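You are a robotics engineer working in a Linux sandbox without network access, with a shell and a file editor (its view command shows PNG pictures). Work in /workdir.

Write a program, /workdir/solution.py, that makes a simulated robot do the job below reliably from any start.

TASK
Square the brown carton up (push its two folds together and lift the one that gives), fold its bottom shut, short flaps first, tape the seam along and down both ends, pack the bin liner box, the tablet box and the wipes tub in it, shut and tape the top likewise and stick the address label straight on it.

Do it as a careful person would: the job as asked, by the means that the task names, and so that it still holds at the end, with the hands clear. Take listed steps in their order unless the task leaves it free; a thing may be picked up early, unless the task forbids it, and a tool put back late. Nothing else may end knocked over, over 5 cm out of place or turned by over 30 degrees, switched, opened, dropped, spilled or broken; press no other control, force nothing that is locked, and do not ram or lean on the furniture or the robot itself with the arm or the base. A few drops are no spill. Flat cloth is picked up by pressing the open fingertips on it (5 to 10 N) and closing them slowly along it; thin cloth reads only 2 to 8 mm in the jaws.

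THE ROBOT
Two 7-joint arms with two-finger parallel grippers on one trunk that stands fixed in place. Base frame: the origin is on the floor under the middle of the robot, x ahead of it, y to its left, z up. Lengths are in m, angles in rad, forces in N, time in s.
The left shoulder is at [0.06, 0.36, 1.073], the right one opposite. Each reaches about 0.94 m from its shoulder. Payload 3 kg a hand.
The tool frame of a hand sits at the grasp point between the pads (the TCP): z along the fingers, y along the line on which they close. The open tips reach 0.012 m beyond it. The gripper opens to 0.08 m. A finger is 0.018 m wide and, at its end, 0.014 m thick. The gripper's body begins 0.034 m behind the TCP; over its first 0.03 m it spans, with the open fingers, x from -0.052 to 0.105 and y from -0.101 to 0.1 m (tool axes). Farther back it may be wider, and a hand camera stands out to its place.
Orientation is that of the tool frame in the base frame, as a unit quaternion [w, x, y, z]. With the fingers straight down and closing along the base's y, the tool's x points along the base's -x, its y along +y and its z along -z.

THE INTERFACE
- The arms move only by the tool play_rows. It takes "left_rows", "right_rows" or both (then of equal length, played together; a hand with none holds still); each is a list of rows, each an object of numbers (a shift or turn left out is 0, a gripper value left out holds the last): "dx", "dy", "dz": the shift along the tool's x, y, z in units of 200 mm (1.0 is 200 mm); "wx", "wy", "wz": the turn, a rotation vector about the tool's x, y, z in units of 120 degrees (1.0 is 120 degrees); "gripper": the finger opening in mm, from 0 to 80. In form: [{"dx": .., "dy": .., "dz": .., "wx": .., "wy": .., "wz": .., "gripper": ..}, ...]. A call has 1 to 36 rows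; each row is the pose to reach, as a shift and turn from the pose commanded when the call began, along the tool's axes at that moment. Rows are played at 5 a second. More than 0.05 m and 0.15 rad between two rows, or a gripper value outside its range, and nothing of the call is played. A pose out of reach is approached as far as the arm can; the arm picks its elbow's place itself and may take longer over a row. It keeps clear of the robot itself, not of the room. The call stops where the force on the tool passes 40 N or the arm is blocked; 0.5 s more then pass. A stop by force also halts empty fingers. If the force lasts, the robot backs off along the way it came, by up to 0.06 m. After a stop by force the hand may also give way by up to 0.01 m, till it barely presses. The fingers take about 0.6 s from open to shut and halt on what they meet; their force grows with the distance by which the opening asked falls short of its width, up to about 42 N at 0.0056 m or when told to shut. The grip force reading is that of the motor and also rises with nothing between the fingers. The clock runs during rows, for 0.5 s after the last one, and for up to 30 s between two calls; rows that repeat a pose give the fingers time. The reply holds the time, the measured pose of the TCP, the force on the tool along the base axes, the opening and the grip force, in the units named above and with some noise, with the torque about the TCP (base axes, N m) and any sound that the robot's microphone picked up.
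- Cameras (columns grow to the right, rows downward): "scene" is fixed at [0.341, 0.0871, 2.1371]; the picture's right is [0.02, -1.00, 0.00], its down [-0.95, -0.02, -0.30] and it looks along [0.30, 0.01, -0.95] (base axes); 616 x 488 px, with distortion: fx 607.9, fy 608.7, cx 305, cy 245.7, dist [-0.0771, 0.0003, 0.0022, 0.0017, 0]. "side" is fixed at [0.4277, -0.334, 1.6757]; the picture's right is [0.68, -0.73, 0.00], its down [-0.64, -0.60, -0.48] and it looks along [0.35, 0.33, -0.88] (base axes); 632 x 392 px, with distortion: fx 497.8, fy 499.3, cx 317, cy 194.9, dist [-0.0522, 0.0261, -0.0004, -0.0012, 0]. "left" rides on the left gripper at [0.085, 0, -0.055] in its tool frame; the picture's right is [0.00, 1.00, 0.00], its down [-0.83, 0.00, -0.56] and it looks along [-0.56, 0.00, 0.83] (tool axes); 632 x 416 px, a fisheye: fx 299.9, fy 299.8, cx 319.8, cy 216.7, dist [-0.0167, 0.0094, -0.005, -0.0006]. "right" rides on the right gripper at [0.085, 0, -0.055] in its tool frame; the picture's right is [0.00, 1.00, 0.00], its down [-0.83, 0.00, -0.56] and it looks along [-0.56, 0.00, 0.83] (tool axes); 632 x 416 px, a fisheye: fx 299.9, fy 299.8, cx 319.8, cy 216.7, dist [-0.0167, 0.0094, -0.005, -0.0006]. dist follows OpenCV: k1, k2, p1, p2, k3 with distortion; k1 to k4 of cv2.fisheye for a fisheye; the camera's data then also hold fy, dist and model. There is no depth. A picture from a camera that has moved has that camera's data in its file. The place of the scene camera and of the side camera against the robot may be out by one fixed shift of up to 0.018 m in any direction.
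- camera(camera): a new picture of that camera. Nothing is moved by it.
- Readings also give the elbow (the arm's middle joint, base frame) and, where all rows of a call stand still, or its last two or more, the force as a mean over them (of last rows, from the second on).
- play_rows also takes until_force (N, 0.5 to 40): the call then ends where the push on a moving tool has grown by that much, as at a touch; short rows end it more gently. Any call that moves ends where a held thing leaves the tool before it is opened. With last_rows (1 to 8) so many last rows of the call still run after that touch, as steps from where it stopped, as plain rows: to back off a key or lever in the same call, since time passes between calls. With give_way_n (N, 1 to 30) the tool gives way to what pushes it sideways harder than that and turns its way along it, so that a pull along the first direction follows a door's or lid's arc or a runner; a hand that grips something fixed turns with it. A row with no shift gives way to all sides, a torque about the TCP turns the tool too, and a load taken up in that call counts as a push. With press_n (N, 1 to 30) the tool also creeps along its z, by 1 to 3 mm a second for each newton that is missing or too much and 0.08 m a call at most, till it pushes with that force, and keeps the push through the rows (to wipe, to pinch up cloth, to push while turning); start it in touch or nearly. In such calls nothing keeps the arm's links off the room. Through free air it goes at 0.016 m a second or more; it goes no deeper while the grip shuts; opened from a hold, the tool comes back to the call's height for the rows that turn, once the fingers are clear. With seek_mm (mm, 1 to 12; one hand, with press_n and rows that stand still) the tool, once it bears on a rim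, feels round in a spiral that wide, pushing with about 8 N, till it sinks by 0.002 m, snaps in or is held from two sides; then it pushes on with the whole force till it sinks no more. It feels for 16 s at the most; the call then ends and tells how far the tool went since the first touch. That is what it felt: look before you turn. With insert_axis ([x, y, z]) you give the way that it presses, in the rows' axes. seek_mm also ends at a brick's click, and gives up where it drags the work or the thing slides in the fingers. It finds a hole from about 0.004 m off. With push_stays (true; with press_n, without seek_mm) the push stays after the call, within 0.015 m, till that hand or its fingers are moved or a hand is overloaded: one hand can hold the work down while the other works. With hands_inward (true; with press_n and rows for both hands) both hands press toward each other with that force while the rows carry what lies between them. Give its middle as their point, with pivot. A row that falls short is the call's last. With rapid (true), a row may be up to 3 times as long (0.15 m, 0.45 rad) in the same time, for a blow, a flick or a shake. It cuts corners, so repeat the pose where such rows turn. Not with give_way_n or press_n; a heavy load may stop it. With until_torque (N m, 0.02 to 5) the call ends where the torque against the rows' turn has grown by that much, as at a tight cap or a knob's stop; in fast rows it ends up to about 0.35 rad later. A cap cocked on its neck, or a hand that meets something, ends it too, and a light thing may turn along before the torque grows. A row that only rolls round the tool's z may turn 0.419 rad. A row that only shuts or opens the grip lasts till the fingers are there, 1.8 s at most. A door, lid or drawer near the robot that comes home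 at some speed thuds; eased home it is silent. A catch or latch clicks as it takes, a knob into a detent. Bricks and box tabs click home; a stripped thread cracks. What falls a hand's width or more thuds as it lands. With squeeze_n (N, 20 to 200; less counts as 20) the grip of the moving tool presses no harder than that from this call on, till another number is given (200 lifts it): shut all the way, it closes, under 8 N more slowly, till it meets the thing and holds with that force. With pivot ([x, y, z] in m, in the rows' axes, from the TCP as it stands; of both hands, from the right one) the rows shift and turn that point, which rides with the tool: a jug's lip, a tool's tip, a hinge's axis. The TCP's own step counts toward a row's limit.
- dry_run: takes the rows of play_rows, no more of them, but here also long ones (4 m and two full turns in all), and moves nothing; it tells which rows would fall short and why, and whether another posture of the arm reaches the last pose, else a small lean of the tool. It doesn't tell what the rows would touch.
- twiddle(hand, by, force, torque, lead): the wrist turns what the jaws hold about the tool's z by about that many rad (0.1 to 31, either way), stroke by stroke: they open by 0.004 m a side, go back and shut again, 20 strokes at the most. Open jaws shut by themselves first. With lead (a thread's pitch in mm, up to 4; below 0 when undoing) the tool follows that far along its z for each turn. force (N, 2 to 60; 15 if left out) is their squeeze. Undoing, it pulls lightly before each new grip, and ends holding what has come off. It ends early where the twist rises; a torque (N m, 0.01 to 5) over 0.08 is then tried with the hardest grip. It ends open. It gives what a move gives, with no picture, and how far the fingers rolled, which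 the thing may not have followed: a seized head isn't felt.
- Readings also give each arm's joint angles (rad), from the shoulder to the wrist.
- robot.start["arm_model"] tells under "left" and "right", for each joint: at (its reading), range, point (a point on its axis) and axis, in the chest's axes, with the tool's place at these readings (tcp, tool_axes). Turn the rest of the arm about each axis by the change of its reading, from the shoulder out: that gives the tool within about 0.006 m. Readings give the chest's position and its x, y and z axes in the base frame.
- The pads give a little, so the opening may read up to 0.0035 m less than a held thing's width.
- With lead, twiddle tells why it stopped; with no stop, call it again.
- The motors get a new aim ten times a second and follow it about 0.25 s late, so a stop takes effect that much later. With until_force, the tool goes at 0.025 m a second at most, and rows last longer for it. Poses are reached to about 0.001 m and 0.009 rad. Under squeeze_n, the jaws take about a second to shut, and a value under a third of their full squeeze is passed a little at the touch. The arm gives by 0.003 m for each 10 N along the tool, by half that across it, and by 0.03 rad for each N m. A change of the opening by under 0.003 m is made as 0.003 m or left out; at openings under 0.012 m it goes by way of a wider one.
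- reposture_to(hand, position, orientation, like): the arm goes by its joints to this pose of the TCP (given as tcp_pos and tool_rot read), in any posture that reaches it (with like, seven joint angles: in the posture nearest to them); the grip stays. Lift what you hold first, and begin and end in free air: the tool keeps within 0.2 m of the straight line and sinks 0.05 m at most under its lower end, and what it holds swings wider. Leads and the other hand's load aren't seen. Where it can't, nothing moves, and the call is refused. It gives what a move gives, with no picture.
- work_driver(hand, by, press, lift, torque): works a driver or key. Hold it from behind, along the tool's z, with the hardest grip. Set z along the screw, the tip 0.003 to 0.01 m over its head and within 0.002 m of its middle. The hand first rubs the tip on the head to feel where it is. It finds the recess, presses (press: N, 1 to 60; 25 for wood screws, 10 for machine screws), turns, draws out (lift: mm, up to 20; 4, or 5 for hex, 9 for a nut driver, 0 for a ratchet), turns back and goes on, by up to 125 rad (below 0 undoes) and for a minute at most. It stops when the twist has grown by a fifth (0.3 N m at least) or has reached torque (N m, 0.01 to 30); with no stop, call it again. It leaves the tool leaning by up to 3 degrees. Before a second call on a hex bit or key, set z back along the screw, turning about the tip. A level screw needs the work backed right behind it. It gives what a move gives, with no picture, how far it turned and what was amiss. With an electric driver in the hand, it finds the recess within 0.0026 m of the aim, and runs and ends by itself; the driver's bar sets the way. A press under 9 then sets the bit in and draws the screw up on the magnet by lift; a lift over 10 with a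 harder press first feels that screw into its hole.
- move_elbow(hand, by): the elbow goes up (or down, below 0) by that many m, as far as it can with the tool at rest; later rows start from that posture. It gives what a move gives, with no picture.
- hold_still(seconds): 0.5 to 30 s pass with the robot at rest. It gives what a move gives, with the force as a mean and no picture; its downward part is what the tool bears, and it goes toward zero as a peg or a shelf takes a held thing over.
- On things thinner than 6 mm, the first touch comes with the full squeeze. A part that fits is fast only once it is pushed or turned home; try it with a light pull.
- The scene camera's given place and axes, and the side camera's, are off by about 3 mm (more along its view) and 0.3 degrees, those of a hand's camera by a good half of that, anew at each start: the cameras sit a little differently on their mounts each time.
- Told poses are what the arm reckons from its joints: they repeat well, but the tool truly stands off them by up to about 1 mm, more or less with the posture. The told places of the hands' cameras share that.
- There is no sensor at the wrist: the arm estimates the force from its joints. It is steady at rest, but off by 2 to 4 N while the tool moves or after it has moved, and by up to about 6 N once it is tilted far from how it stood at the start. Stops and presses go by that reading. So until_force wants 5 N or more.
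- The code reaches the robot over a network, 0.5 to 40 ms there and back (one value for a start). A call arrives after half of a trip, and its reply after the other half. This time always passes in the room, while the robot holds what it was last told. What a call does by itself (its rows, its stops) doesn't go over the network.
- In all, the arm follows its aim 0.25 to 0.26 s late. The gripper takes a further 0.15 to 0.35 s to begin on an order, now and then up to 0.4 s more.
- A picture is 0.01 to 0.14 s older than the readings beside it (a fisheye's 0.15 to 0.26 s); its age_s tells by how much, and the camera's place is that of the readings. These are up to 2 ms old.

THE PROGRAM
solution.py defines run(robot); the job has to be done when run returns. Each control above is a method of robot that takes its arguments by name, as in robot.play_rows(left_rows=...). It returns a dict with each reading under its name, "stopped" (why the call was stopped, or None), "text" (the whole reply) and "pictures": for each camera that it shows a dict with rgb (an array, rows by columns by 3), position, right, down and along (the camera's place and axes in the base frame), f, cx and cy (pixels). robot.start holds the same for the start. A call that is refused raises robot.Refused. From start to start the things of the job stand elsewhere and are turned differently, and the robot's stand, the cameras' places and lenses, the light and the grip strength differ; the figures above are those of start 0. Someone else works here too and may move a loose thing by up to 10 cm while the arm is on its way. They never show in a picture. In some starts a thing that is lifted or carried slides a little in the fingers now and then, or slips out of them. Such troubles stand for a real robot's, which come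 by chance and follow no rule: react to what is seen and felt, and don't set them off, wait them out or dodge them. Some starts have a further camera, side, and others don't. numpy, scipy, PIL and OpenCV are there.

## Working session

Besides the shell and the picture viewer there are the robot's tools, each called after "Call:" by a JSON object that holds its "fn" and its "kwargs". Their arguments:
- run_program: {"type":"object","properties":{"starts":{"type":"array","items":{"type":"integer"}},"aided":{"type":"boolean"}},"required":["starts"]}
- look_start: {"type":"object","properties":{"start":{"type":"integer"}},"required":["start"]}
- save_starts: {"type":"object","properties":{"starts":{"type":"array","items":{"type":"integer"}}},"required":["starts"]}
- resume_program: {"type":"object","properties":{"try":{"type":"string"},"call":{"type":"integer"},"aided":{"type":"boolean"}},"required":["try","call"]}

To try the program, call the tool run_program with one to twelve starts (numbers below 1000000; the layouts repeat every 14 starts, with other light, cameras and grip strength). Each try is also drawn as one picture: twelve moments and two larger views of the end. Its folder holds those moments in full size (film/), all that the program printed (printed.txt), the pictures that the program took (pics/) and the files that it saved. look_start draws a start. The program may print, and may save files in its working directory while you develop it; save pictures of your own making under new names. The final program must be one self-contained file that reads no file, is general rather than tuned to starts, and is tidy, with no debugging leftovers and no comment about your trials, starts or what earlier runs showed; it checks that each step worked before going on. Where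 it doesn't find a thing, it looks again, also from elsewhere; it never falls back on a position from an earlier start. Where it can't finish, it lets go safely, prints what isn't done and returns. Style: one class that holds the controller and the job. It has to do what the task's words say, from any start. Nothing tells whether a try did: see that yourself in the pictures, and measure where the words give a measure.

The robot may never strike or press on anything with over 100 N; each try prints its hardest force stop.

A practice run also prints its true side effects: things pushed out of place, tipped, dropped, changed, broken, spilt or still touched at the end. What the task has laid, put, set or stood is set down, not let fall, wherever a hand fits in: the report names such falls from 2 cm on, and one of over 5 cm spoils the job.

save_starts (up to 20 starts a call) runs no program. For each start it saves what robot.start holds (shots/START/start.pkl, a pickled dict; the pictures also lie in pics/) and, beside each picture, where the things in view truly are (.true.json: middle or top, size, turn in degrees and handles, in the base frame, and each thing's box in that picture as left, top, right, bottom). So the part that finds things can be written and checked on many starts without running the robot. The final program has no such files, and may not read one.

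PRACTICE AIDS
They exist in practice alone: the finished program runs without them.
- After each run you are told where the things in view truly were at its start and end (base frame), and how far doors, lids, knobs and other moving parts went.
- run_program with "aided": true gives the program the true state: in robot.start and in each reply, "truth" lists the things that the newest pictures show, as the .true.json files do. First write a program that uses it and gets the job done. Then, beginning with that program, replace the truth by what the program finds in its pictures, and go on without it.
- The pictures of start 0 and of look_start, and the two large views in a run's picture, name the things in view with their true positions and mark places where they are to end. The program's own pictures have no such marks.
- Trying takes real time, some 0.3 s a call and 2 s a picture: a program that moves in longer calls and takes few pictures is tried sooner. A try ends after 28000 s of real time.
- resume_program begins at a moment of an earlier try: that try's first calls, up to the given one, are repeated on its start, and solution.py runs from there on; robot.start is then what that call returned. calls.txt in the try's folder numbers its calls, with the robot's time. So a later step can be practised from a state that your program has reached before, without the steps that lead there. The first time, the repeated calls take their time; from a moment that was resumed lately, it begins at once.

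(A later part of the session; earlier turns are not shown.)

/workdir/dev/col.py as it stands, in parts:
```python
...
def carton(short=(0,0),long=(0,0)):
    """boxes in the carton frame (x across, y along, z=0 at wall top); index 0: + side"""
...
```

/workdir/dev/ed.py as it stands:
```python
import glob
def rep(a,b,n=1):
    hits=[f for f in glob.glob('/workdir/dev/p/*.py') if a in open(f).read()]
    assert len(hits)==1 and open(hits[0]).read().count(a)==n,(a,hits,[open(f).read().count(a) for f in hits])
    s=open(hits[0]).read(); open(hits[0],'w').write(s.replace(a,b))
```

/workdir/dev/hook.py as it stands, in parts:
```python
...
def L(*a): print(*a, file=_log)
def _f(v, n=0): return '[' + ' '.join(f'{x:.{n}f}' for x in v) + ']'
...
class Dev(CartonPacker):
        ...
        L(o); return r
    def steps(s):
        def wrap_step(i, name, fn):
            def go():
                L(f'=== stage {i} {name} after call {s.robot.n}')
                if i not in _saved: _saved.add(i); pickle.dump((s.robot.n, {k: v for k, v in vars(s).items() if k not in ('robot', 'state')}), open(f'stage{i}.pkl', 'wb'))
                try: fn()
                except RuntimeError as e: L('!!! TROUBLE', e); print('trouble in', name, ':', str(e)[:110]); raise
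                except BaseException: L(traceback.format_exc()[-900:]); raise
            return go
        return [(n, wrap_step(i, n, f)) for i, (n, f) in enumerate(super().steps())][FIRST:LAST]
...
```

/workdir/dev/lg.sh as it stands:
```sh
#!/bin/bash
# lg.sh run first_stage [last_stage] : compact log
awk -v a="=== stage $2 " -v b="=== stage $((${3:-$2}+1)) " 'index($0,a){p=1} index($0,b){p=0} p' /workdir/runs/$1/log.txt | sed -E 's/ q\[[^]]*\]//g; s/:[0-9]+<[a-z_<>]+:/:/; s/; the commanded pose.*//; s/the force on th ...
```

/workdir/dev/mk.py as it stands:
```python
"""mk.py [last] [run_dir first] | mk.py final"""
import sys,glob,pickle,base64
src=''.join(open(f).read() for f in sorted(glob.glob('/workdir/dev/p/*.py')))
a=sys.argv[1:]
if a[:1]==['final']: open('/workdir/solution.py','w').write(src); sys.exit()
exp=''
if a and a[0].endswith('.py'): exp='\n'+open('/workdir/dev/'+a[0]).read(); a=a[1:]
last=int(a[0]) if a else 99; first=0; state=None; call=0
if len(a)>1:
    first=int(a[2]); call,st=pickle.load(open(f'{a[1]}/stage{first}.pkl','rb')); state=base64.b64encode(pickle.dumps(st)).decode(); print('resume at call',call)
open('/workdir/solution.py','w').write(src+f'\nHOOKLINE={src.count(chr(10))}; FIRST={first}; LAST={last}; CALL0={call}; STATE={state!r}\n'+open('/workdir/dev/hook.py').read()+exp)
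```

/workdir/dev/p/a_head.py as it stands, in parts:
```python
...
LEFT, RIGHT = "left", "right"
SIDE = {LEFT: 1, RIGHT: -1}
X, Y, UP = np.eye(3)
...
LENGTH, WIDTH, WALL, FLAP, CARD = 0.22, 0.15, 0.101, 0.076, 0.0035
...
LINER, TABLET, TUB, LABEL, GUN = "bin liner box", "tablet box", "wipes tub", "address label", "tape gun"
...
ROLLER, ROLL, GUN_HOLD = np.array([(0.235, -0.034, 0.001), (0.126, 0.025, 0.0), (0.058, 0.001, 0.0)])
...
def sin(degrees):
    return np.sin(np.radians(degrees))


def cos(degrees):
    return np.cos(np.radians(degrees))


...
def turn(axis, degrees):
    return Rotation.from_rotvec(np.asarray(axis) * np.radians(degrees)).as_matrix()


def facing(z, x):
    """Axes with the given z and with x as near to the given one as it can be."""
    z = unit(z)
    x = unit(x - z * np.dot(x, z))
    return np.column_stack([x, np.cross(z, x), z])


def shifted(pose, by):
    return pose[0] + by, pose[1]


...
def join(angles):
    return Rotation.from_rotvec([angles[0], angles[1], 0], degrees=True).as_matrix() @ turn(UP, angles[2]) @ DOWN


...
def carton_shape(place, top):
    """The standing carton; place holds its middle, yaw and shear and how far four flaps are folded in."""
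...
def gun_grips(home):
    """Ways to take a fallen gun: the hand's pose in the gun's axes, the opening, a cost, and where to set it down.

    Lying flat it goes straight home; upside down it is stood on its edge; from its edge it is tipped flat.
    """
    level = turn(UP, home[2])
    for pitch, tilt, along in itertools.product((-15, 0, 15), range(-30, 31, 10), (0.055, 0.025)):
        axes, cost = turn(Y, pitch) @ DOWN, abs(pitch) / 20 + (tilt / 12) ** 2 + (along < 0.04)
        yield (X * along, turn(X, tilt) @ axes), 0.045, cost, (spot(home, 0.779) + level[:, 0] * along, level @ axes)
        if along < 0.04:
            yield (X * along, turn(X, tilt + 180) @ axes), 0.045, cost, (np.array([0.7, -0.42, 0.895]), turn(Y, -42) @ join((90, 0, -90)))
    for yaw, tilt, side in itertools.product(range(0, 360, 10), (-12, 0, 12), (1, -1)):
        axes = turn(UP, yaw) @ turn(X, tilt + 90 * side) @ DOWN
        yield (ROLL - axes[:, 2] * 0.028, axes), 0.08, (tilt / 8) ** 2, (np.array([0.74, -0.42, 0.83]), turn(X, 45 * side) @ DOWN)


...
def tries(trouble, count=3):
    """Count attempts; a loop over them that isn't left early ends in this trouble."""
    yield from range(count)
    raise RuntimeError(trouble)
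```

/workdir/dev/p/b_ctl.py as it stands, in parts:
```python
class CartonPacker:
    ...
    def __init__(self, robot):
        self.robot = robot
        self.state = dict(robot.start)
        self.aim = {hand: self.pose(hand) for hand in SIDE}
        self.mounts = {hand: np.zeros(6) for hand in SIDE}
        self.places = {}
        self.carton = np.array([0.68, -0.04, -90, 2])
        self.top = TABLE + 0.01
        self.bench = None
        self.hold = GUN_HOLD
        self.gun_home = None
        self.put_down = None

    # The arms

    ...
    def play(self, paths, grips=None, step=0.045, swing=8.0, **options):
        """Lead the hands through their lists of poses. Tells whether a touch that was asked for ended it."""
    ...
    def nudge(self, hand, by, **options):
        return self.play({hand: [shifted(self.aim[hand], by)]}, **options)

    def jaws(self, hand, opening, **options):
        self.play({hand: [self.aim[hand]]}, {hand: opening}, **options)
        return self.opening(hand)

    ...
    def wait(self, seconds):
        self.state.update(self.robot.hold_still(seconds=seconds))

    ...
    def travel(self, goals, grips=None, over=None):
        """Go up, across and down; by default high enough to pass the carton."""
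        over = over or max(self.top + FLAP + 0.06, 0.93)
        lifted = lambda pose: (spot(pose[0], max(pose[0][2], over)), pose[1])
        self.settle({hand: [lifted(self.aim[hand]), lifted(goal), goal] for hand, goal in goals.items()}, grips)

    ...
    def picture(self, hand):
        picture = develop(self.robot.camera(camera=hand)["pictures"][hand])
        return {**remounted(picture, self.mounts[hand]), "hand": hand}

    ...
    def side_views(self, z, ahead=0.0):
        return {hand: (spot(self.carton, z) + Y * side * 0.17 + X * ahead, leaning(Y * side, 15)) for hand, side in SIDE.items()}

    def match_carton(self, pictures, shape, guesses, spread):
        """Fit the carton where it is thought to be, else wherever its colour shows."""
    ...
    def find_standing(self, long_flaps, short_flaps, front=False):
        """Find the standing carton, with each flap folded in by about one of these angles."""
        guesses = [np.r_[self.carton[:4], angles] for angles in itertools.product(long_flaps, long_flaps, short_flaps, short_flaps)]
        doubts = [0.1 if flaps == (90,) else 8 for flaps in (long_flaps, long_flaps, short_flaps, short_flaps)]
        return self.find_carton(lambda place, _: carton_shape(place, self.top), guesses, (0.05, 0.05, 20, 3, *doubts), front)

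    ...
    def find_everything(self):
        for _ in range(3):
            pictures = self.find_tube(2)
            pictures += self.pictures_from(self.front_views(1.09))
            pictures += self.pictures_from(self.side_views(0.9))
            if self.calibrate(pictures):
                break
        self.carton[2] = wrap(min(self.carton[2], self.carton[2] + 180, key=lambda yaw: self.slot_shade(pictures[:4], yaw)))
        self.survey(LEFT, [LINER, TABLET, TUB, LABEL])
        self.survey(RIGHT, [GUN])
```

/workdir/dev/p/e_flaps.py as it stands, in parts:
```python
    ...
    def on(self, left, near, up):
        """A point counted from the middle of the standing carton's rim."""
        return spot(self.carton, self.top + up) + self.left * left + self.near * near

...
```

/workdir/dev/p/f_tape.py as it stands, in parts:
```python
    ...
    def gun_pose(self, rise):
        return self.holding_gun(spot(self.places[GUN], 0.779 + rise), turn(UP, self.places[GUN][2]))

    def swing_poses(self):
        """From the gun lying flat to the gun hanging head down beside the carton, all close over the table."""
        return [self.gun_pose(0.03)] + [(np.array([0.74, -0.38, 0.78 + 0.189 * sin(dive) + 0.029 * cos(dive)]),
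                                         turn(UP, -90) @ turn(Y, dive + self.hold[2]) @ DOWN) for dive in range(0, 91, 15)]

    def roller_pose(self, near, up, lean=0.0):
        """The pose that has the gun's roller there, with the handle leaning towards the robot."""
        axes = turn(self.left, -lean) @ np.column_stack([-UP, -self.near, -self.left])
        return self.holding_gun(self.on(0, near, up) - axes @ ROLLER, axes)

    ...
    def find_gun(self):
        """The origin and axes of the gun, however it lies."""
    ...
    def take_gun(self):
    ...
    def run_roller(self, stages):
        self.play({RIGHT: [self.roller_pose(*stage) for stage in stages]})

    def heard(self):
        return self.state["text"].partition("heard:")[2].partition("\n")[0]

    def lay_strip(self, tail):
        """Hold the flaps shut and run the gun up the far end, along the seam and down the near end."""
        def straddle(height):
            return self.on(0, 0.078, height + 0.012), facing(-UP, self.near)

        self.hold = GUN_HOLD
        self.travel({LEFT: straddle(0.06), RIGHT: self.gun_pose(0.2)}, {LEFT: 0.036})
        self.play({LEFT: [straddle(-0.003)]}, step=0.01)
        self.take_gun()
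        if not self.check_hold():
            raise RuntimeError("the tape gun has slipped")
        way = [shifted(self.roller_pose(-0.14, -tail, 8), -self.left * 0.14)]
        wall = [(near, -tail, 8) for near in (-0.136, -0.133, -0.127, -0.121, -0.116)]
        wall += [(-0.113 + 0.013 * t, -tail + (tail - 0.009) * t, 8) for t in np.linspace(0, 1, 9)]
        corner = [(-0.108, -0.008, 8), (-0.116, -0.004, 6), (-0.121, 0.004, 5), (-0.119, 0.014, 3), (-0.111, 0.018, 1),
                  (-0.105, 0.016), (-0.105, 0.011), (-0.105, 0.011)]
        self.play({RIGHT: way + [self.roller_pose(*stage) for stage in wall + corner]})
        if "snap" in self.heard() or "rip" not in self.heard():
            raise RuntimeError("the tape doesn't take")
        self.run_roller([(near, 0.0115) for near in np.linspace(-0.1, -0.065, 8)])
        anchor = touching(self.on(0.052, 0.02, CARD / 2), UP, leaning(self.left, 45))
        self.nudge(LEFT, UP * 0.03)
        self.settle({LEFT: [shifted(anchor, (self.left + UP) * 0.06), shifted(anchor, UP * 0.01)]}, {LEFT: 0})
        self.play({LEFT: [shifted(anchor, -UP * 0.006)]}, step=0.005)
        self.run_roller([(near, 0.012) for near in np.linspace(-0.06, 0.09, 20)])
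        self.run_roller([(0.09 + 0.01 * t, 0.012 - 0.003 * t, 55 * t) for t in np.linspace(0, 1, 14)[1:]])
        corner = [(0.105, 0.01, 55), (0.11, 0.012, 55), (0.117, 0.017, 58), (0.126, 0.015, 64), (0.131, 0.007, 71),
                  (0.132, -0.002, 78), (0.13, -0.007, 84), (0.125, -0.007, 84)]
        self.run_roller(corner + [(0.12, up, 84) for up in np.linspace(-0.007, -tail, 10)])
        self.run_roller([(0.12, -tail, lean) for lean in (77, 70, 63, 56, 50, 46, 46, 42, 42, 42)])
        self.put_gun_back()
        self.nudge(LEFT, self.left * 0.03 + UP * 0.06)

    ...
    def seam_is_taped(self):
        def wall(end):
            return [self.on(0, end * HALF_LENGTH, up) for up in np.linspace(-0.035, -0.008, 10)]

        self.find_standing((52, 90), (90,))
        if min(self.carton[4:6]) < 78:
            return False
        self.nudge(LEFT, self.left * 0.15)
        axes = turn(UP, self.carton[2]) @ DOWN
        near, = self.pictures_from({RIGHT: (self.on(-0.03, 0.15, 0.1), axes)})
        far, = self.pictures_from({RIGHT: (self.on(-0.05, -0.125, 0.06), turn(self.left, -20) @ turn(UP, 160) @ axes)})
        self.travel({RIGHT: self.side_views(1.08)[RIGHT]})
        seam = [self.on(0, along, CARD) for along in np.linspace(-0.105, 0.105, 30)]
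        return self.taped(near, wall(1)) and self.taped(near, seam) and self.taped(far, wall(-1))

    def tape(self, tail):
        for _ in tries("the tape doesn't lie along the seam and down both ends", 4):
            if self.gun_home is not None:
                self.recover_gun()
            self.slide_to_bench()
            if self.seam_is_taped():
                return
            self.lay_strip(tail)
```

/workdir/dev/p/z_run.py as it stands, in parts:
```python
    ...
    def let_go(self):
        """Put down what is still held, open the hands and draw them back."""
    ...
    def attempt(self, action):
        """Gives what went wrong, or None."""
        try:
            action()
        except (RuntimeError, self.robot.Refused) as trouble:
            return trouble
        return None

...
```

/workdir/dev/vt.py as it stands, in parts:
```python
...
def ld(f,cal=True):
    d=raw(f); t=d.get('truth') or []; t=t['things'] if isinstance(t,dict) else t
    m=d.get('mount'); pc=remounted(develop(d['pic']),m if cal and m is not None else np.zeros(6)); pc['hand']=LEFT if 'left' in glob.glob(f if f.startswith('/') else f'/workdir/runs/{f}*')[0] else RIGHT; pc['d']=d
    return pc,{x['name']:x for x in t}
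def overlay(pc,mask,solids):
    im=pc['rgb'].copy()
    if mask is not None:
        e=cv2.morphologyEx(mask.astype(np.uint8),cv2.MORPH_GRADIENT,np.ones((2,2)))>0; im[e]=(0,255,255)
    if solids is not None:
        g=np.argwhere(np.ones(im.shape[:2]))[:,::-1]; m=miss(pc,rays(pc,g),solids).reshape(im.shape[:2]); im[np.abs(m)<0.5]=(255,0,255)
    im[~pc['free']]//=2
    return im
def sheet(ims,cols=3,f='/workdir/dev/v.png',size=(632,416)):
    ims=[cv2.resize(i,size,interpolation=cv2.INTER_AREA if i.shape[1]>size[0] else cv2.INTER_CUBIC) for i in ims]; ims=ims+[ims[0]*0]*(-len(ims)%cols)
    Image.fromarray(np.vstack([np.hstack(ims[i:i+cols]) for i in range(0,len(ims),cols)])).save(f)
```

```bash
cd /workdir/dev; python3 - <<'E'
from ed import rep
rep("turn(Y, -42) @ join((90, 0, -90))","facing(Y, UP - X * 0.9)")
rep('''        if "snap" in self.heard() or "rip" not in self.heard():
            raise RuntimeError("the tape doesn't take")
        self.run_roller([(near, 0.0115) for near in np.linspace(-0.1, -0.065, 8)])
''','''        stuck, sounds = self.heard().count("rip") > 1, self.heard().partition("rip")[2]
        sounds += self.run_roller([(near, 0.0115) for near in np.linspace(-0.1, -0.065, 8)])
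''')
rep('''        self.play({RIGHT: [self.roller_pose(*stage) for stage in stages]})

''','''        self.play({RIGHT: [self.roller_pose(*stage) for stage in stages]})
        return self.heard()

''')
rep('''        self.run_roller([(near, 0.012) for near in np.linspace(-0.06, 0.09, 20)])
        self.run_roller([(0.09 + 0.01 * t, 0.012 - 0.003 * t, 55 * t) for t in np.linspace(0, 1, 14)[1:]])
''','''        sounds += self.run_roller([(near, 0.012) for near in np.linspace(-0.06, 0.09, 20)])
        sounds += self.run_roller([(0.09 + 0.01 * t, 0.012 - 0.003 * t, 55 * t) for t in np.linspace(0, 1, 14)[1:]])
''')
rep('''        self.run_roller(corner + [(0.12, up, 84) for up in np.linspace(-0.007, -tail, 10)])
        self.run_roller([(0.12, -tail, lean) for lean in (77, 70, 63, 56, 50, 46, 46, 42, 42, 42)])
''','''        sounds += self.run_roller(corner + [(0.12, up, 84) for up in np.linspace(-0.007, -tail, 10)])
        cut = self.run_roller([(0.12, -tail, lean) for lean in (77, 70, 63, 56, 50, 46, 46, 42, 42, 42)])
        self.strip_whole = stuck and "snap" not in sounds and "snap" in cut
''')
rep('''        self.find_standing((52, 90), (90,))
        if min(self.carton[4:6]) < 78:
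            return False
''','')
rep('''        for _ in tries("the tape doesn't lie along the seam and down both ends", 4):''','''        for attempt in tries("the tape doesn't lie along the seam and down both ends", 4):''')
rep('''            if self.seam_is_taped():
                return
''','''            if (self.strip_whole or attempt > 1) and self.seam_is_taped():
                self.strip_whole = False
                return
''')
rep('''        self.gun_home = None
        self.put_down = None
''','''        self.gun_home = None
        self.strip_whole = False
        self.put_down = None
''')
s=open('hook.py').read()
s=s.replace("    def steps(s):","""    def find_gun(s):
        try: r = super().find_gun()
        finally: L(f'   GUN sc {LASTSCORE[0]:.2f}', s.robot.T.get('red tape gun'))
        L('   GUN at', _f(r[0] * 1000), 'u', _f(r[1][:, 0], 2), 'v', _f(r[1][:, 1], 2), 'w', _f(r[1][:, 2], 2)); return r
    def steps(s):""")
open('hook.py','w').write(s)
E
cat > x_drop.py <<'E'
def experiment(job):
    self = job
    def dive(d): return [self.swing_poses()[i] for i in range(7, d, -1)]
    cases = [('staging', lambda: None),
             ('high staging', lambda: self.nudge(RIGHT, UP * 0.08 + Y * 0.12)),
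             ('return', lambda: self.play({RIGHT: [shifted(self.roller_pose(0.03, -0.055, 20), -self.left * 0.2)]})),
             ('dive 60', lambda: self.play({RIGHT: dive(4)})),
             ('corridor', lambda: self.play({RIGHT: [shifted(self.roller_pose(-0.14, -0.055, 8), -self.left * 0.14), shifted(self.roller_pose(-0.136, -0.055, 8), -self.left * 0.05)]}))]
    for name, move in cases:
        L('=== stage 20 CASE', name)
        self.take_gun(); move()
        self.attempt(lambda: self.jaws(RIGHT, 0.05)); self.wait(2); self.put_down = None
        self.let_go()
        for k in range(2):
            t = self.attempt(self.recover_gun); L('RESULT', name, t)
            if t is None: break
            self.let_go()
        else: return
E
python3 mk.py x_drop.py 9 ../runs/056_start46 8
```

```text
resume at call 135
```

Call:
{"fn": "resume_program", "kwargs": {"try": "056_start46", "call": 135, "aided": true}}

```text
start 46: the program crashed; ended at 579 s after 91 calls; force stops 0; side effects: none; picture: runs/061_start46/film.png
truly, at the start (base frame, m): brown carton middle [0.739, 0.019, 0.752], turned -110.0 degrees; bin liner box middle [0.675, 0.335, 0.772], turned 75.0 degrees; brown carton inside top [0.697, 0.035, 0.828], turned -110.0 degrees; tablet box middle [0.761, 0.21, 0.775], turned -21.0 degrees; wipes tub middle [0.634, 0.221, 0.785], turned -86.0 degrees; address label middle [0.88, 0.338, 0.825], turned -78.0 degrees; brown carton back bottom flap middle [0.604, -0.091, 0.761], turned to 0.0 degrees (shut 90.0, open 0.0); brown carton right bottom flap middle [0.595, -0.125, 0.754], turned to -0.0 degrees (shut 90.0, open 0.0); brown carton back wall middle [0.687, -0.122, 0.761], turned to 178.0 degrees (shut 90.0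, open 0.0); brown carton back top flap middle [0.771, -0.152, 0.761], turned to 0.0 degrees (shut 90.0, open 0.0); brown carton front bottom flap middle [0.655, 0.05, 0.752], turned to 0.0 degrees (shut 90.0, open 0.0); brown carton left bottom flap middle [0.671, 0.081, 0.758], turned to 0.0 degrees (shut 90.0, open 0.0); brown carton left wall middle [0.751, 0.052, 0.758], turned to 2.0 degrees (shut 90.0, open 0.0); brown carton front top flap middle [0.822, -0.011, 0.752], turned to 0.0 degrees (shut 90.0, open 0.0)
truly, at the end (base frame, m): brown carton middle [0.659, -0.127, 0.876], turned 0.0 degrees; bin liner box middle [0.675, 0.335, 0.772], turned 75.0 degrees; brown carton inside top [0.659, -0.05, 0.921], turned 0.0 degrees; tablet box middle [0.749, 0.27, 0.775], turned -30.0 degrees; wipes tub middle [0.601, 0.419, 0.785], turned -116.0 degrees; address label middle [0.88, 0.338, 0.825], turned -78.0 degrees; red tape gun middle [0.749, -0.343, 0.779], turned -5.0 degrees; brown carton front top flap middle [0.659, -0.126, 0.788], turned to 0.5 degrees (shut 90.0, open 0.0); brown carton front bottom flap middle [0.659, -0.088, 0.927], turned to 90.2 degrees (shut 90.0, open 0.0); brown carton right wall middle [0.773, -0.05, 0.876], turned to 88.3 degrees (shut 90.0, open 0.0); brown carton back wall middle [0.663, 0.027, 0.876], turned to 91.7 degrees (shut 90.0, open 0.0); brown carton back bottom flap middle [0.663, -0.011, 0.927], turned to 90.2 degrees (shut 90.0, open 0.0); brown carton right bottom flap middle [0.735, -0.049, 0.923], turned to 89.9 degrees (shut 90.0, open 0.0); brown carton left top flap middle [0.549, -0.049, 0.792], turned to -0.0 degrees (shut 90.0, open 0.0); brown carton left bottom flap middle [0.587, -0.051, 0.923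], turned to 89.9 degrees (shut 90.0, open 0.0); brown carton left wall middle [0.549, -0.049, 0.876], turned to 88.3 degrees (shut 90.0, open 0.0)
truly, parts that move: brown carton back bottom flap turns from 90 (shut) to 0 (open) degrees: 0 at the start, -73.5 to 90.3 on the way, 90.2 at the end; brown carton right bottom flap turns from 90 (shut) to 0 (open) degrees: -0 at the start, -0 to 107.3 on the way, 89.9 at the end; brown carton back wall turns from 90 (shut) to 0 (open) degrees: 178 at the start, 45.8 to 178 on the way, 91.7 at the end; brown carton back top flap turns from 90 (shut) to 0 (open) degrees: 0 at the start, -2.1 to 13.4 on the way, -0.1 at the end; brown carton front bottom flap turns from 90 (shut) to 0 (open) degrees: 0 at the start, -74.2 to 90.3 on the way, 90.2 at the end; brown carton left bottom flap turns from 90 (shut) to 0 (open) degrees: 0 at the start, -0.1 to 107 on the way, 89.9 at the end; brown carton left wall turns from 90 (shut) to 0 (open) degrees: 2 at the start, 2 to 134.2 on the way, 88.3 at the end; brown carton front top flap turns from 90 (shut) to 0 (open) degrees: 0 at the start, 0 to 3.8 on the way, 0.5 at the end
trouble in taping the bottom : the arm was stopped: stopped in row 34 (right hand): the held thing left the tool; the commanded pose is now t
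The carton is packed, taped and labelled.
Traceback (most recent call last):
  File "solution.py", line 1444, in run
    if 'experiment' in globals(): experiment(job)
                                  ~~~~~~~~~~^^^^^
  File "solution.py", line 1457, in experiment
    self.take_gun(); move()
    ~~~~~~~~~~~~~^^
  File "solution.py", line 1150, in take_gun
    self.settle({RIGHT: [self.gun_pose(0.005), self.gun_pose(0.015), *self.swing_poses()]})
    ~~~~~~~~~~~^^^^^^^^^^^^^^^^^^^^^^^^^^^^^^^^^^^^^^^^^^^^^^^^^^^^^^^^^^^^^^^^^^^^^^^^^^^^
  File "solution.py", line 539, in settle
    self.play({hand: path + path[-1:] * (count - len(path)) for hand, path in paths.items()}, grips, **options)
    ~~~~~~~~~^^^^^^^^^^^^^^^^^^^^^^^^^^^^^^^^^^^^^^^^^^^^^^^^^^^^^^^^^^^^^^^^^^^^^^^^^^^^^^^^^^^^^^^^^^^^^^^^^^
  File "solution.py", line 516, in play
    raise RuntimeError(f"the arm was stopped: {stopped}")
RuntimeError: the arm was stopped: stopped in row 6 (right hand): the held thing left the tool; the commanded pose is now the measured one
```

```bash
cd /workdir; dev/lg.sh 061_start46 8 20 | grep -v "FIT\|TRUE\|travel" | sed -E 's/ T\[[^]]*\]//' | cut -c1-210 | head -90
```

```text
=== stage 8 taping the bottom after call 135
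140 t362 lay_strip:1229  |l [583 -37 941] F[-2.0 0.1 9.0] w36.0 g0
   SPOT tape gun True [ 0.6552 -0.3508 -6.6524] sc 1.00 err [-1.8 1.2] 0.3 z0.779 tilt 0
143 t366 take_gun:1179  |r [714 -357 840] F[-1.0 -0.2 1.8] w36.0 g0
144 t369 take_gun:1179  |r [713 -358 780] F[-1.0 -1.0 0.5] w36.0 g0
145 t370 jaws:1148  |r [712 -358 780] F[-0.6 -1.4 0.6] w22.0 g24
146 t376 take_gun:1179  |r [740 -380 969] F[3.0 -0.4 -5.9] w22.0 g23
   HOLD True [58.0 1.0 -1.1] sc 0.95
148 t383 lay_strip:1229  |r [802 -36 1122] F[4.0 -0.7 3.7] w22.0 g24
     >> heard: rip, rip, rip
149 t385 run_roller:1189  |r [762 -36 1122] F[5.6 0.7 1.7] w22.0 g24
150 t386 lay_strip:1229  |l [582 -37 966] F[-1.4 -0.5 -1.0] w36.0 g0
151 t391 lay_strip:1229  |l [640 18 953] F[-2.7 -0.5 0.1] w0.0 g18
152 t392 lay_strip:1229  |l [640 18 943] F[-4.1 -0.6 13.0] w0.0 g18
153 t397 run_roller:1194  |r [607 -36 1122] F[3.6 -0.3 2.8] w22.0 g24
     >> heard: snap
154 t400 run_roller:1195  |r [437 -36 1069] F[2.1 -2.1 0.4] w22.0 g24
155 t404 run_roller:1198  |r [367 -35 925] F[-5.8 -3.4 -4.0] w22.0 g24
156 t407 run_roller:1199  |r [449 -37 1028] F[-2.2 -1.1 -4.7] w22.4 g24
157 t414 put_gun_back:1201  |r [721 -364 810] F[0.8 0.7 1.4] w0.0 g18
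     >> stopped in row 34 (right hand): the held thing left the tool
!!! TROUBLE the arm was stopped: stopped in row 34 (right hand): the held thing left the tool
158 t416 jaws:531  |l [642 19 943] F[-2.0 0.2 -0.1] w16.1 g0
159 t417 jaws:531  |r [721 -364 810] F[0.8 0.8 1.6] w16.1 g0
160 t418 attempt:1324  |l [642 54 978] F[-2.3 -0.7 -0.2] w16.1 g0 |r [720 -364 859] F[-0.2 -0.2 0.3] w16.1 g0 T[0.02 0.05 -0.25]
=== stage 8 taping the bottom after call 161
   GUN sc 0.81 {'name': 'red tape gun', 'centre': [0.762, -0.386, 0.779], 'size': [0.307, 0.125, 0.058], 'yaw': -54.0, 'tilt': 0, 'foot_top_z': [0.75, 0.808], 'handles': [[0.693, -0.32, 0.779]]}
   GUN at [694 -323 779] u [0.60 -0.80 -0.02] v [0.80 0.60 -0.00] w [0.02 -0.02 1.00]
171 t446 recover_gun:1224  |r [728 -368 778] F[0.6 -0.6 0.0] w45.1 g0
172 t448 jaws:1124  |r [728 -368 778] F[1.0 -1.1 -0.2] w22.0 g24
173 t450 recover_gun:1224  |r [728 -367 808] F[0.3 0.0 -4.9] w22.0 g24
175 t456 recover_gun:1224  |r [711 -357 778] F[-1.5 -0.8 -2.4] w22.0 g24
     >> stopped in row 15 (right hand): touch
176 t457 jaws:1132  |r [710 -357 778] F[-0.7 -0.5 -0.5] w45.1 g0
177 t460 recover_gun:1224  |r [711 -357 868] F[-0.2 -2.4 -1.0] w45.1 g0
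182 t472 lay_strip:1229  |l [583 -58 940] F[-3.6 -1.0 7.6] w35.7 g0
   SPOT tape gun True [ 0.6507 -0.3497 -6.2216] sc 0.99 err [-1.3 1.3] -0.2 z0.779 tilt 0
185 t476 take_gun:1179  |r [709 -356 840] F[-1.0 -1.9 0.3] w36.0 g0
186 t479 take_gun:1179  |r [708 -356 780] F[-0.7 -0.2 1.0] w36.0 g0
187 t480 jaws:1148  |r [708 -356 779] F[0.7 -1.0 0.9] w22.0 g24
188 t487 take_gun:1179  |r [740 -380 969] F[2.3 -1.7 -7.3] w22.0 g24
   HOLD True [58.0 0.6 -1.0] sc 0.96
190 t494 lay_strip:1229  |r [798 -36 1122] F[3.1 -0.7 5.4] w22.0 g24
     >> heard: rip, rip, rip
191 t496 run_roller:1189  |r [758 -40 1122] F[2.7 -1.4 6.9] w22.0 g24
     >> heard: rip
192 t496 lay_strip:1229  |l [583 -56 966] F[-2.1 -1.8 -1.0] w35.7 g0
193 t501 lay_strip:1229  |l [635 3 954] F[-2.3 0.1 0.1] w0.0 g19
194 t503 lay_strip:1229  |l [636 1 942] F[-3.1 -1.3 12.5] w0.0 g18
195 t507 run_roller:1194  |r [604 -55 1121] F[4.1 -0.5 7.3] w22.0 g24
     >> heard: rip, rip, rip
196 t510 run_roller:1195  |r [436 -73 1067] F[2.1 -1.5 1.0] w22.0 g24
197 t514 run_roller:1198  |r [366 -79 924] F[-4.1 -2.0 -5.4] w22.0 g24
     >> heard: rip, rip, rip
198 t517 run_roller:1199  |r [447 -72 1026] F[-1.7 -1.4 -6.3] w22.0 g24
     >> heard: snap
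199 t525 put_gun_back:1201  |r [708 -356 810] F[0.6 -0.5 -3.4] w22.0 g24
200 t527 put_gun_back:1201  |r [709 -356 780] F[1.1 -2.1 1.1] w22.0 g24
     >> stopped in row 9 (right hand): touch
201 t528 jaws:531  |r [708 -356 780] F[0.6 -0.7 0.5] w36.0 g0
202 t530 put_gun_back:1201  |r [709 -356 879] F[1.6 -2.3 0.2] w36.0 g0
203 t530 lay_strip:1229  |l [635 31 1001] F[-2.2 -1.4 -0.8] w0.0 g18
208 t541 roll:932  |l [653 43 888] F[-4.7 8.5 -0.4] w50.0 g0 |r [680 -142 889] F[1.1 -9.5 -1.8] w50.0 g1 T[0.21 -0.23 -0.16]
209 t546 roll:932  |l [661 42 888] F[-4.4 8.5 0.1] w50.0 g0 |r [662 -144 889] F[2.3 -10.0 -1.5] w49.7 g0 T[0.16 0.01 0.00]
210 t546 roll:932  |l [661 42 888] F[-4.4 8.8 0.2] w50.0 g0 |r [662 -144 889] F[2.2 -10.0 -1.2] w49.7 g0 T[0.17 0.00 0.00]
211 t548 roll:932  |l [660 68 888] F[-1.8 -2.4 -0.2] w50.0 g0 |r [660 -168 889] F[0.3 -2.1 -0.8] w49.7 g0 T[0.23 0.06 -0.06]
215 t553 seam_is_taped:1226  |l [660 270 1087] F[-1.2 -2.6 0.1] w80.1 g0
   TAPED True [0.49 0.88 0.87 0.45]
   TAPED True [0.45 0.73 0.73 0.43]
   TAPED True [0.51 0.69 0.62 0.11]
=== stage 20 CASE staging
   SPOT tape gun True [ 0.6527 -0.3491 -6.0208] sc 1.00 err [-2.3 1.9] -0.0 z0.779 tilt 0
223 t574 take_gun:1146  |r [710 -356 840] F[0.0 -0.8 1.4] w36.0 g0
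224 t577 take_gun:1147  |r [710 -355 781] F[-0.9 -1.5 1.8] w36.0 g0
225 t578 jaws:1148  |r [710 -355 780] F[-0.5 -1.9 0.8] w22.0 g24
226 t579 take_gun:1150  |r [718 -360 810] F[-0.6 -1.7 -0.5] w0.0 g18
     >> stopped in row 6 (right hand): the held thing left the tool
```

```bash
cd /workdir; dev/lg.sh 061_start46 8 20 | grep "FIT\|TRUE" | cut -c1-150; grep -E "^(146|148|149|153|154|155|156|157) " runs/061_start46/log.txt | cut -c1-160
```

```text
   FIT ('[660.3 -36.2]', '[0.4 -2.4 53.3 44.2 90.0 90.0]') sc 0.93
   TRUE front [0.66, -0.112, 0.876] yaw 1.0 tilt 90 inside [0.659, -0.035, 0.921] bB=52.9 fB=43.8 lB=88.4 rB=88.7 bT=1.9 bW=92.3 lW=87.7 rW=87.7
   FIT ('[660.5 -50.4]', '[5.6 -2.9 89.9 79.2 90.0 90.0]') sc 0.87
   TRUE front [0.665, -0.127, 0.876] yaw 5.0 tilt 90 inside [0.659, -0.051, 0.921] bB=89.9 fB=89.8 lB=89.7 rB=89.7 fT=1.3 bW=91.7 lW=88.3 rW=88.3
   FIT ('[664.5 -48.7]', '[8.2 -2.9 89.6 77.0 90.0 90.0]') sc 0.88
   TRUE front [0.673, -0.125, 0.876] yaw 7.0 tilt 90 inside [0.663, -0.049, 0.921] bB=90.2 fB=90.3 lB=89.9 rB=89.9 fT=1.4 bW=91.7 lW=88.3 rW=88.3
   FIT ('[659.9 -49.4]', '[-0.2 -2.8 89.5 73.9 90.0 90.0]') sc 0.90
   TRUE front [0.659, -0.127, 0.876] yaw 0.0 tilt 90 inside [0.659, -0.05, 0.921] bB=90.2 fB=90.2 lB=89.9 rB=89.9 bW=91.7 lW=88.3 rW=88.3
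146 t376 take_gun:1150<lay_strip:1179  |r [740 -380 969] F[3.0 -0.4 -5.9] w22.0 g23 T[0.26 0.06 0.42] q[-0.3 0.9 -0.1 1.3 1.4 1.9 0.9]
148 t383 lay_strip:1187<tape:1229  |r [802 -36 1122] F[4.0 -0.7 3.7] w22.0 g24 T[0.42 0.14 0.35] q[0.1 0.8 0.0 1.2 1.6 1.4 1.2]
149 t385 run_roller:1165<lay_strip:1189  |r [762 -36 1122] F[5.6 0.7 1.7] w22.0 g24 T[0.54 0.14 0.50] q[0.1 0.7 0.1 1.4 1.6 1.4 1.1]
153 t397 run_roller:1165<lay_strip:1194  |r [607 -36 1122] F[3.6 -0.3 2.8] w22.0 g24 T[0.22 0.16 0.34] q[0.1 0.2 0.1 2.1 1.7 1.4 0.9]
154 t400 run_roller:1165<lay_strip:1195  |r [437 -36 1069] F[2.1 -2.1 0.4] w22.0 g24 T[0.25 -0.59 0.37] q[0.2 -0.1 0.2 2.6 1.9 1.4 -0.3]
155 t404 run_roller:1165<lay_strip:1198  |r [367 -35 925] F[-5.8 -3.4 -4.0] w22.0 g24 T[0.17 0.55 0.45] q[0.2 0.2 0.2 2.7 1.9 1.4 -1.2]
156 t407 run_roller:1165<lay_strip:1199  |r [449 -37 1028] F[-2.2 -1.1 -4.7] w22.4 g24 T[0.25 0.63 0.37] q[0.2 0.0 0.2 2.6 1.9 1.4 -0.2]
157 t414 put_gun_back:1158<lay_strip:1201  |r [721 -364 810] F[0.8 0.7 1.4] w0.0 g18 T[-0.13 -0.03 0.03] q[0.4 0.8 -0.5 1.8 0.5 0.7 0.3]
```

```bash
cd /workdir/dev; python3 - <<'E'
from vt import *
for f in sorted(glob.glob('/workdir/runs/061_start46/c1[3-9]*.pkl'))[:16]:
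    pc,T=ld(f); c=T.get('brown carton inside'); fr=T.get('brown carton')
    print(f[-14:], c and (c['top'],c['yaw']), fr and (fr['centre'],fr['yaw']), [(n[13:],t['centre'],t['yaw']) for n,t in T.items() if 'wall' in n][:2])
E
```

```text
Traceback (most recent call last):
  File "<stdin>", line 4, in <module>
KeyError: 'yaw'
```

```bash
cd /workdir/dev; python3 - <<'E'
from vt import *
ims=[]
for f in sorted(glob.glob('/workdir/runs/061_start46/c1[3-9]*.pkl'))[:16]:
    pc,T=ld(f); c=T.get('brown carton inside'); fr=T.get('brown carton')
    print(f[-14:], c and (c['top'],), fr and (fr['centre'],fr.get('yaw')), [(n[13:],t['centre']) for n,t in T.items() if 'wall' in n][:2])
    if 'c142' in f or 'c147' in f or 'c166' in f: ims.append(overlay(pc,None,carton_shape(np.r_[pc['d']['carton'][:4],90,90,90,90],pc['d']['top'])))
sheet(ims,3,size=(500,330))
E
```

```text
/c137_left.pkl ([0.659, -0.035, 0.921],) ([0.66, -0.112, 0.876], 1.0) [('back wall', [0.664, 0.042, 0.876]), ('right wall', [0.774, -0.034, 0.876])]
c138_right.pkl ([0.659, -0.035, 0.921],) ([0.66, -0.112, 0.876], 1.0) [('back wall', [0.664, 0.042, 0.876]), ('left wall', [0.55, -0.036, 0.876])]
c142_right.pkl ([0.66, -0.052, 0.921],) ([0.663, -0.129, 0.876], 3.0) [('left wall', [0.551, -0.057, 0.876]), ('back wall', [0.663, 0.025, 0.876])]
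c147_right.pkl ([0.66, -0.053, 0.921],) ([0.663, -0.129, 0.876], 3.0) [('left wall', [0.551, -0.057, 0.876]), ('back wall', [0.663, 0.024, 0.876])]
c163_right.pkl ([0.659, -0.051, 0.921],) ([0.665, -0.127, 0.876], 5.0) [('back wall', [0.657, 0.026, 0.876]), ('left wall', [0.55, -0.059, 0.876])]
c165_right.pkl ([0.659, -0.051, 0.921],) ([0.665, -0.127, 0.876], 5.0) [('back wall', [0.657, 0.026, 0.876]), ('left wall', [0.55, -0.059, 0.876])]
c167_right.pkl ([0.659, -0.051, 0.921],) ([0.665, -0.127, 0.876], 5.0) [('right wall', [0.772, -0.041, 0.876]), ('left wall', [0.55, -0.059, 0.876])]
c169_right.pkl ([0.659, -0.051, 0.921],) ([0.665, -0.127, 0.876], 5.0) [('left wall', [0.55, -0.059, 0.876]), ('right wall', [0.772, -0.041, 0.876])]
/c179_left.pkl ([0.659, -0.051, 0.921],) ([0.665, -0.127, 0.876], 5.0) [('back wall', [0.657, 0.026, 0.876]), ('left wall', [0.55, -0.059, 0.876])]
c180_right.pkl ([0.659, -0.051, 0.921],) ([0.665, -0.127, 0.876], 5.0) [('back wall', [0.657, 0.026, 0.876]), ('left wall', [0.55, -0.059, 0.876])]
c184_right.pkl ([0.659, -0.051, 0.921],) ([0.665, -0.127, 0.876], 5.0) [('left wall', [0.55, -0.06, 0.876]), ('back wall', [0.657, 0.026, 0.876])]
c189_right.pkl ([0.659, -0.051, 0.921],) ([0.665, -0.127, 0.876], 5.0) [('left wall', [0.55, -0.06, 0.876]), ('back wall', [0.657, 0.026, 0.876])]
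```

View /workdir/dev/v.png

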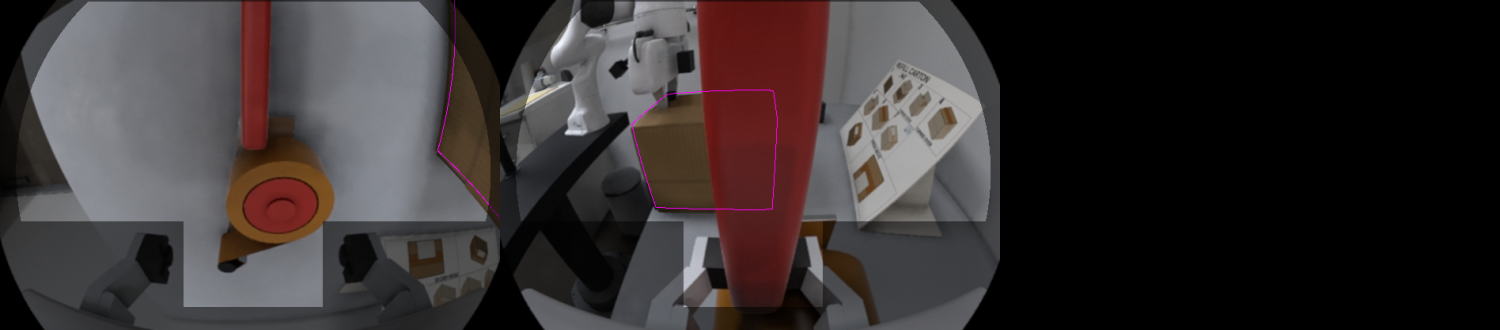

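```bash
cd /workdir/dev; python3 - <<'E'
from ed import rep
rep('''    def lay_strip(self, tail):
        """Hold the flaps shut and run the gun up the far end, along the seam and down the near end."""
        def straddle(height):
            return self.on(0, 0.078, height + 0.012), facing(-UP, self.near)

        self.hold = GUN_HOLD
        self.travel({LEFT: straddle(0.06), RIGHT: self.gun_pose(0.2)}, {LEFT: 0.036})
        self.play({LEFT: [straddle(-0.003)]}, step=0.01)
        self.take_gun()
''','''    def hold_flaps_shut(self):
        """Press both long flaps down at the near end, one finger on each, and see where the carton then stands."""
        def straddle(height):
            return self.on(0, 0.078, height + 0.012), facing(-UP, self.near)

        self.travel({LEFT: straddle(0.065), RIGHT: shifted(self.side_views(self.top + 0.14)[RIGHT], -Y * 0.06)}, {LEFT: 0.076})
        for angle in (45, 53, 62, 74, 94):
            self.play({LEFT: [straddle(0.06 * cos(angle) + 0.001)]}, {LEFT: WIDTH + CARD - 0.12 * sin(angle)}, step=0.01)
        place, score = self.match_carton([self.picture(hand) for hand in SIDE], lambda place, _: carton_shape(place, self.top),
                                         [np.r_[self.carton[:4], [90] * 4]], (0.01, 0.02, 4, 1, 0.1, 0.1, 0.1, 0.1))
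        if score < 0.5:
            raise RuntimeError("the flaps aren't held shut")
        self.carton = place

    def lay_strip(self, tail):
        """Run the gun up the far end, along the seam and down the near end."""
        self.hold_flaps_shut()
        self.take_gun()
''')
rep("            for _ in range(3):\n                trouble = self.attempt(step)","            for _ in range(6):\n                trouble = self.attempt(step)")
s=open('x_drop.py').read()
s=s.replace("        self.take_gun(); move()\n","        self.attempt(lambda: (self.take_gun(), move()))\n").replace("range(2)","range(3)")
open('x_drop.py','w').write(s)
E
ls ../runs/054_start42/stage*; python3 mk.py x_drop.py 9 ../runs/054_start42 8
```

```text
../runs/054_start42/stage10.pkl
../runs/054_start42/stage11.pkl
../runs/054_start42/stage12.pkl
../runs/054_start42/stage13.pkl
../runs/054_start42/stage14.pkl
../runs/054_start42/stage15.pkl
../runs/054_start42/stage16.pkl
../runs/054_start42/stage17.pkl
../runs/054_start42/stage6.pkl
../runs/054_start42/stage7.pkl
../runs/054_start42/stage8.pkl
../runs/054_start42/stage9.pkl
resume at call 114
```

Call:
{"fn": "resume_program", "kwargs": {"try": "054_start42", "call": 114, "aided": true}}

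```text
start 42: the program ran to its end; ended at 968 s after 308 calls; force stops 0; side effects: none; picture: runs/062_start42/film.png
truly, at the start (base frame, m): brown carton middle [0.74, 0.025, 0.752], turned -90.0 degrees; bin liner box middle [0.708, 0.396, 0.772], turned 97.0 degrees; brown carton inside top [0.695, 0.025, 0.828], turned -90.0 degrees; tablet box middle [0.768, 0.261, 0.775], turned -127.0 degrees; wipes tub middle [0.607, 0.333, 0.785], turned 42.0 degrees; address label middle [0.875, 0.31, 0.825], turned -90.0 degrees; brown carton back bottom flap middle [0.651, -0.125, 0.761], turned to 0.0 degrees (shut 90.0, open 0.0); brown carton right bottom flap middle [0.655, -0.16, 0.754], turned to -0.0 degrees (shut 90.0, open 0.0); brown carton back wall middle [0.74, -0.125, 0.761], turned to 178.0 degrees (shut 90.0, open 0.0); brown carton right wall middle [0.74, -0.161, 0.754], turned to 2.0 degrees (shut 90.0, open 0.0); brown carton front bottom flap middle [0.651, 0.025, 0.752], turned to 0.0 degrees (shut 90.0, open 0.0); brown carton right top flap middle [0.825, -0.16, 0.754], turned to -0.0 degrees (shut 90.0, open 0.0); brown carton back top flap middle [0.829, -0.125, 0.761], turned to 0.0 degrees (shut 90.0, open 0.0); red tape gun middle [0.749, -0.386, 0.779], turned 10.0 degrees; brown carton left bottom flap middle [0.655, 0.06, 0.758], turned to 0.0 degrees (shut 90.0, open 0.0); brown carton left wall middle [0.74, 0.06, 0.758], turned to 2.0 degrees (shut 90.0, open 0.0)
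truly, at the end (base frame, m): bin liner box middle [0.708, 0.396, 0.772], turned 97.0 degrees; brown carton inside top [0.36, -0.162, 0.078], turned -169.0 degrees; tablet box middle [0.768, 0.261, 0.775], turned -127.0 degrees; wipes tub middle [0.607, 0.333, 0.785], turned 42.0 degrees; address label middle [0.875, 0.31, 0.825], turned -90.0 degrees; red tape gun middle [0.729, -0.41, 0.837], turned 2.0 degrees
truly, parts that move: brown carton back bottom flap turns from 90 (shut) to 0 (open) degrees: 0 at the start, -74.5 to 90.3 on the way, 90.3 at the end; brown carton right bottom flap turns from 90 (shut) to 0 (open) degrees: -0 at the start, -0 to 107.1 on the way, 90 at the end; brown carton back wall turns from 90 (shut) to 0 (open) degrees: 178 at the start, 45.4 to 178 on the way, 90.4 at the end; brown carton right wall turns from 90 (shut) to 0 (open) degrees: 2 at the start, 2 to 134.6 on the way, 89.6 at the end; brown carton front bottom flap turns from 90 (shut) to 0 (open) degrees: 0 at the start, -75 to 90.3 on the way, 90.2 at the end; brown carton right top flap turns from 90 (shut) to 0 (open) degrees: -0 at the start, -0 to -0 on the way, -0 at the end; brown carton back top flap turns from 90 (shut) to 0 (open) degrees: 0 at the start, -0.4 to 9.8 on the way, -0 at the end; brown carton left bottom flap turns from 90 (shut) to 0 (open) degrees: 0 at the start, 0 to 106.8 on the way, 90 at the end
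trouble in taping the bottom : the carton isn't found as it should be
trouble in taping the bottom : the carton isn't found as it should be
trouble in taping the bottom : the carton isn't found as it should be
trouble in taping the bottom : the carton isn't found as it should be
trouble in taping the bottom : the carton isn't found as it should be
trouble in taping the bottom : the carton isn't found as it should be
Given up because the carton isn't found as it should be. Not done: taping the bottom
```

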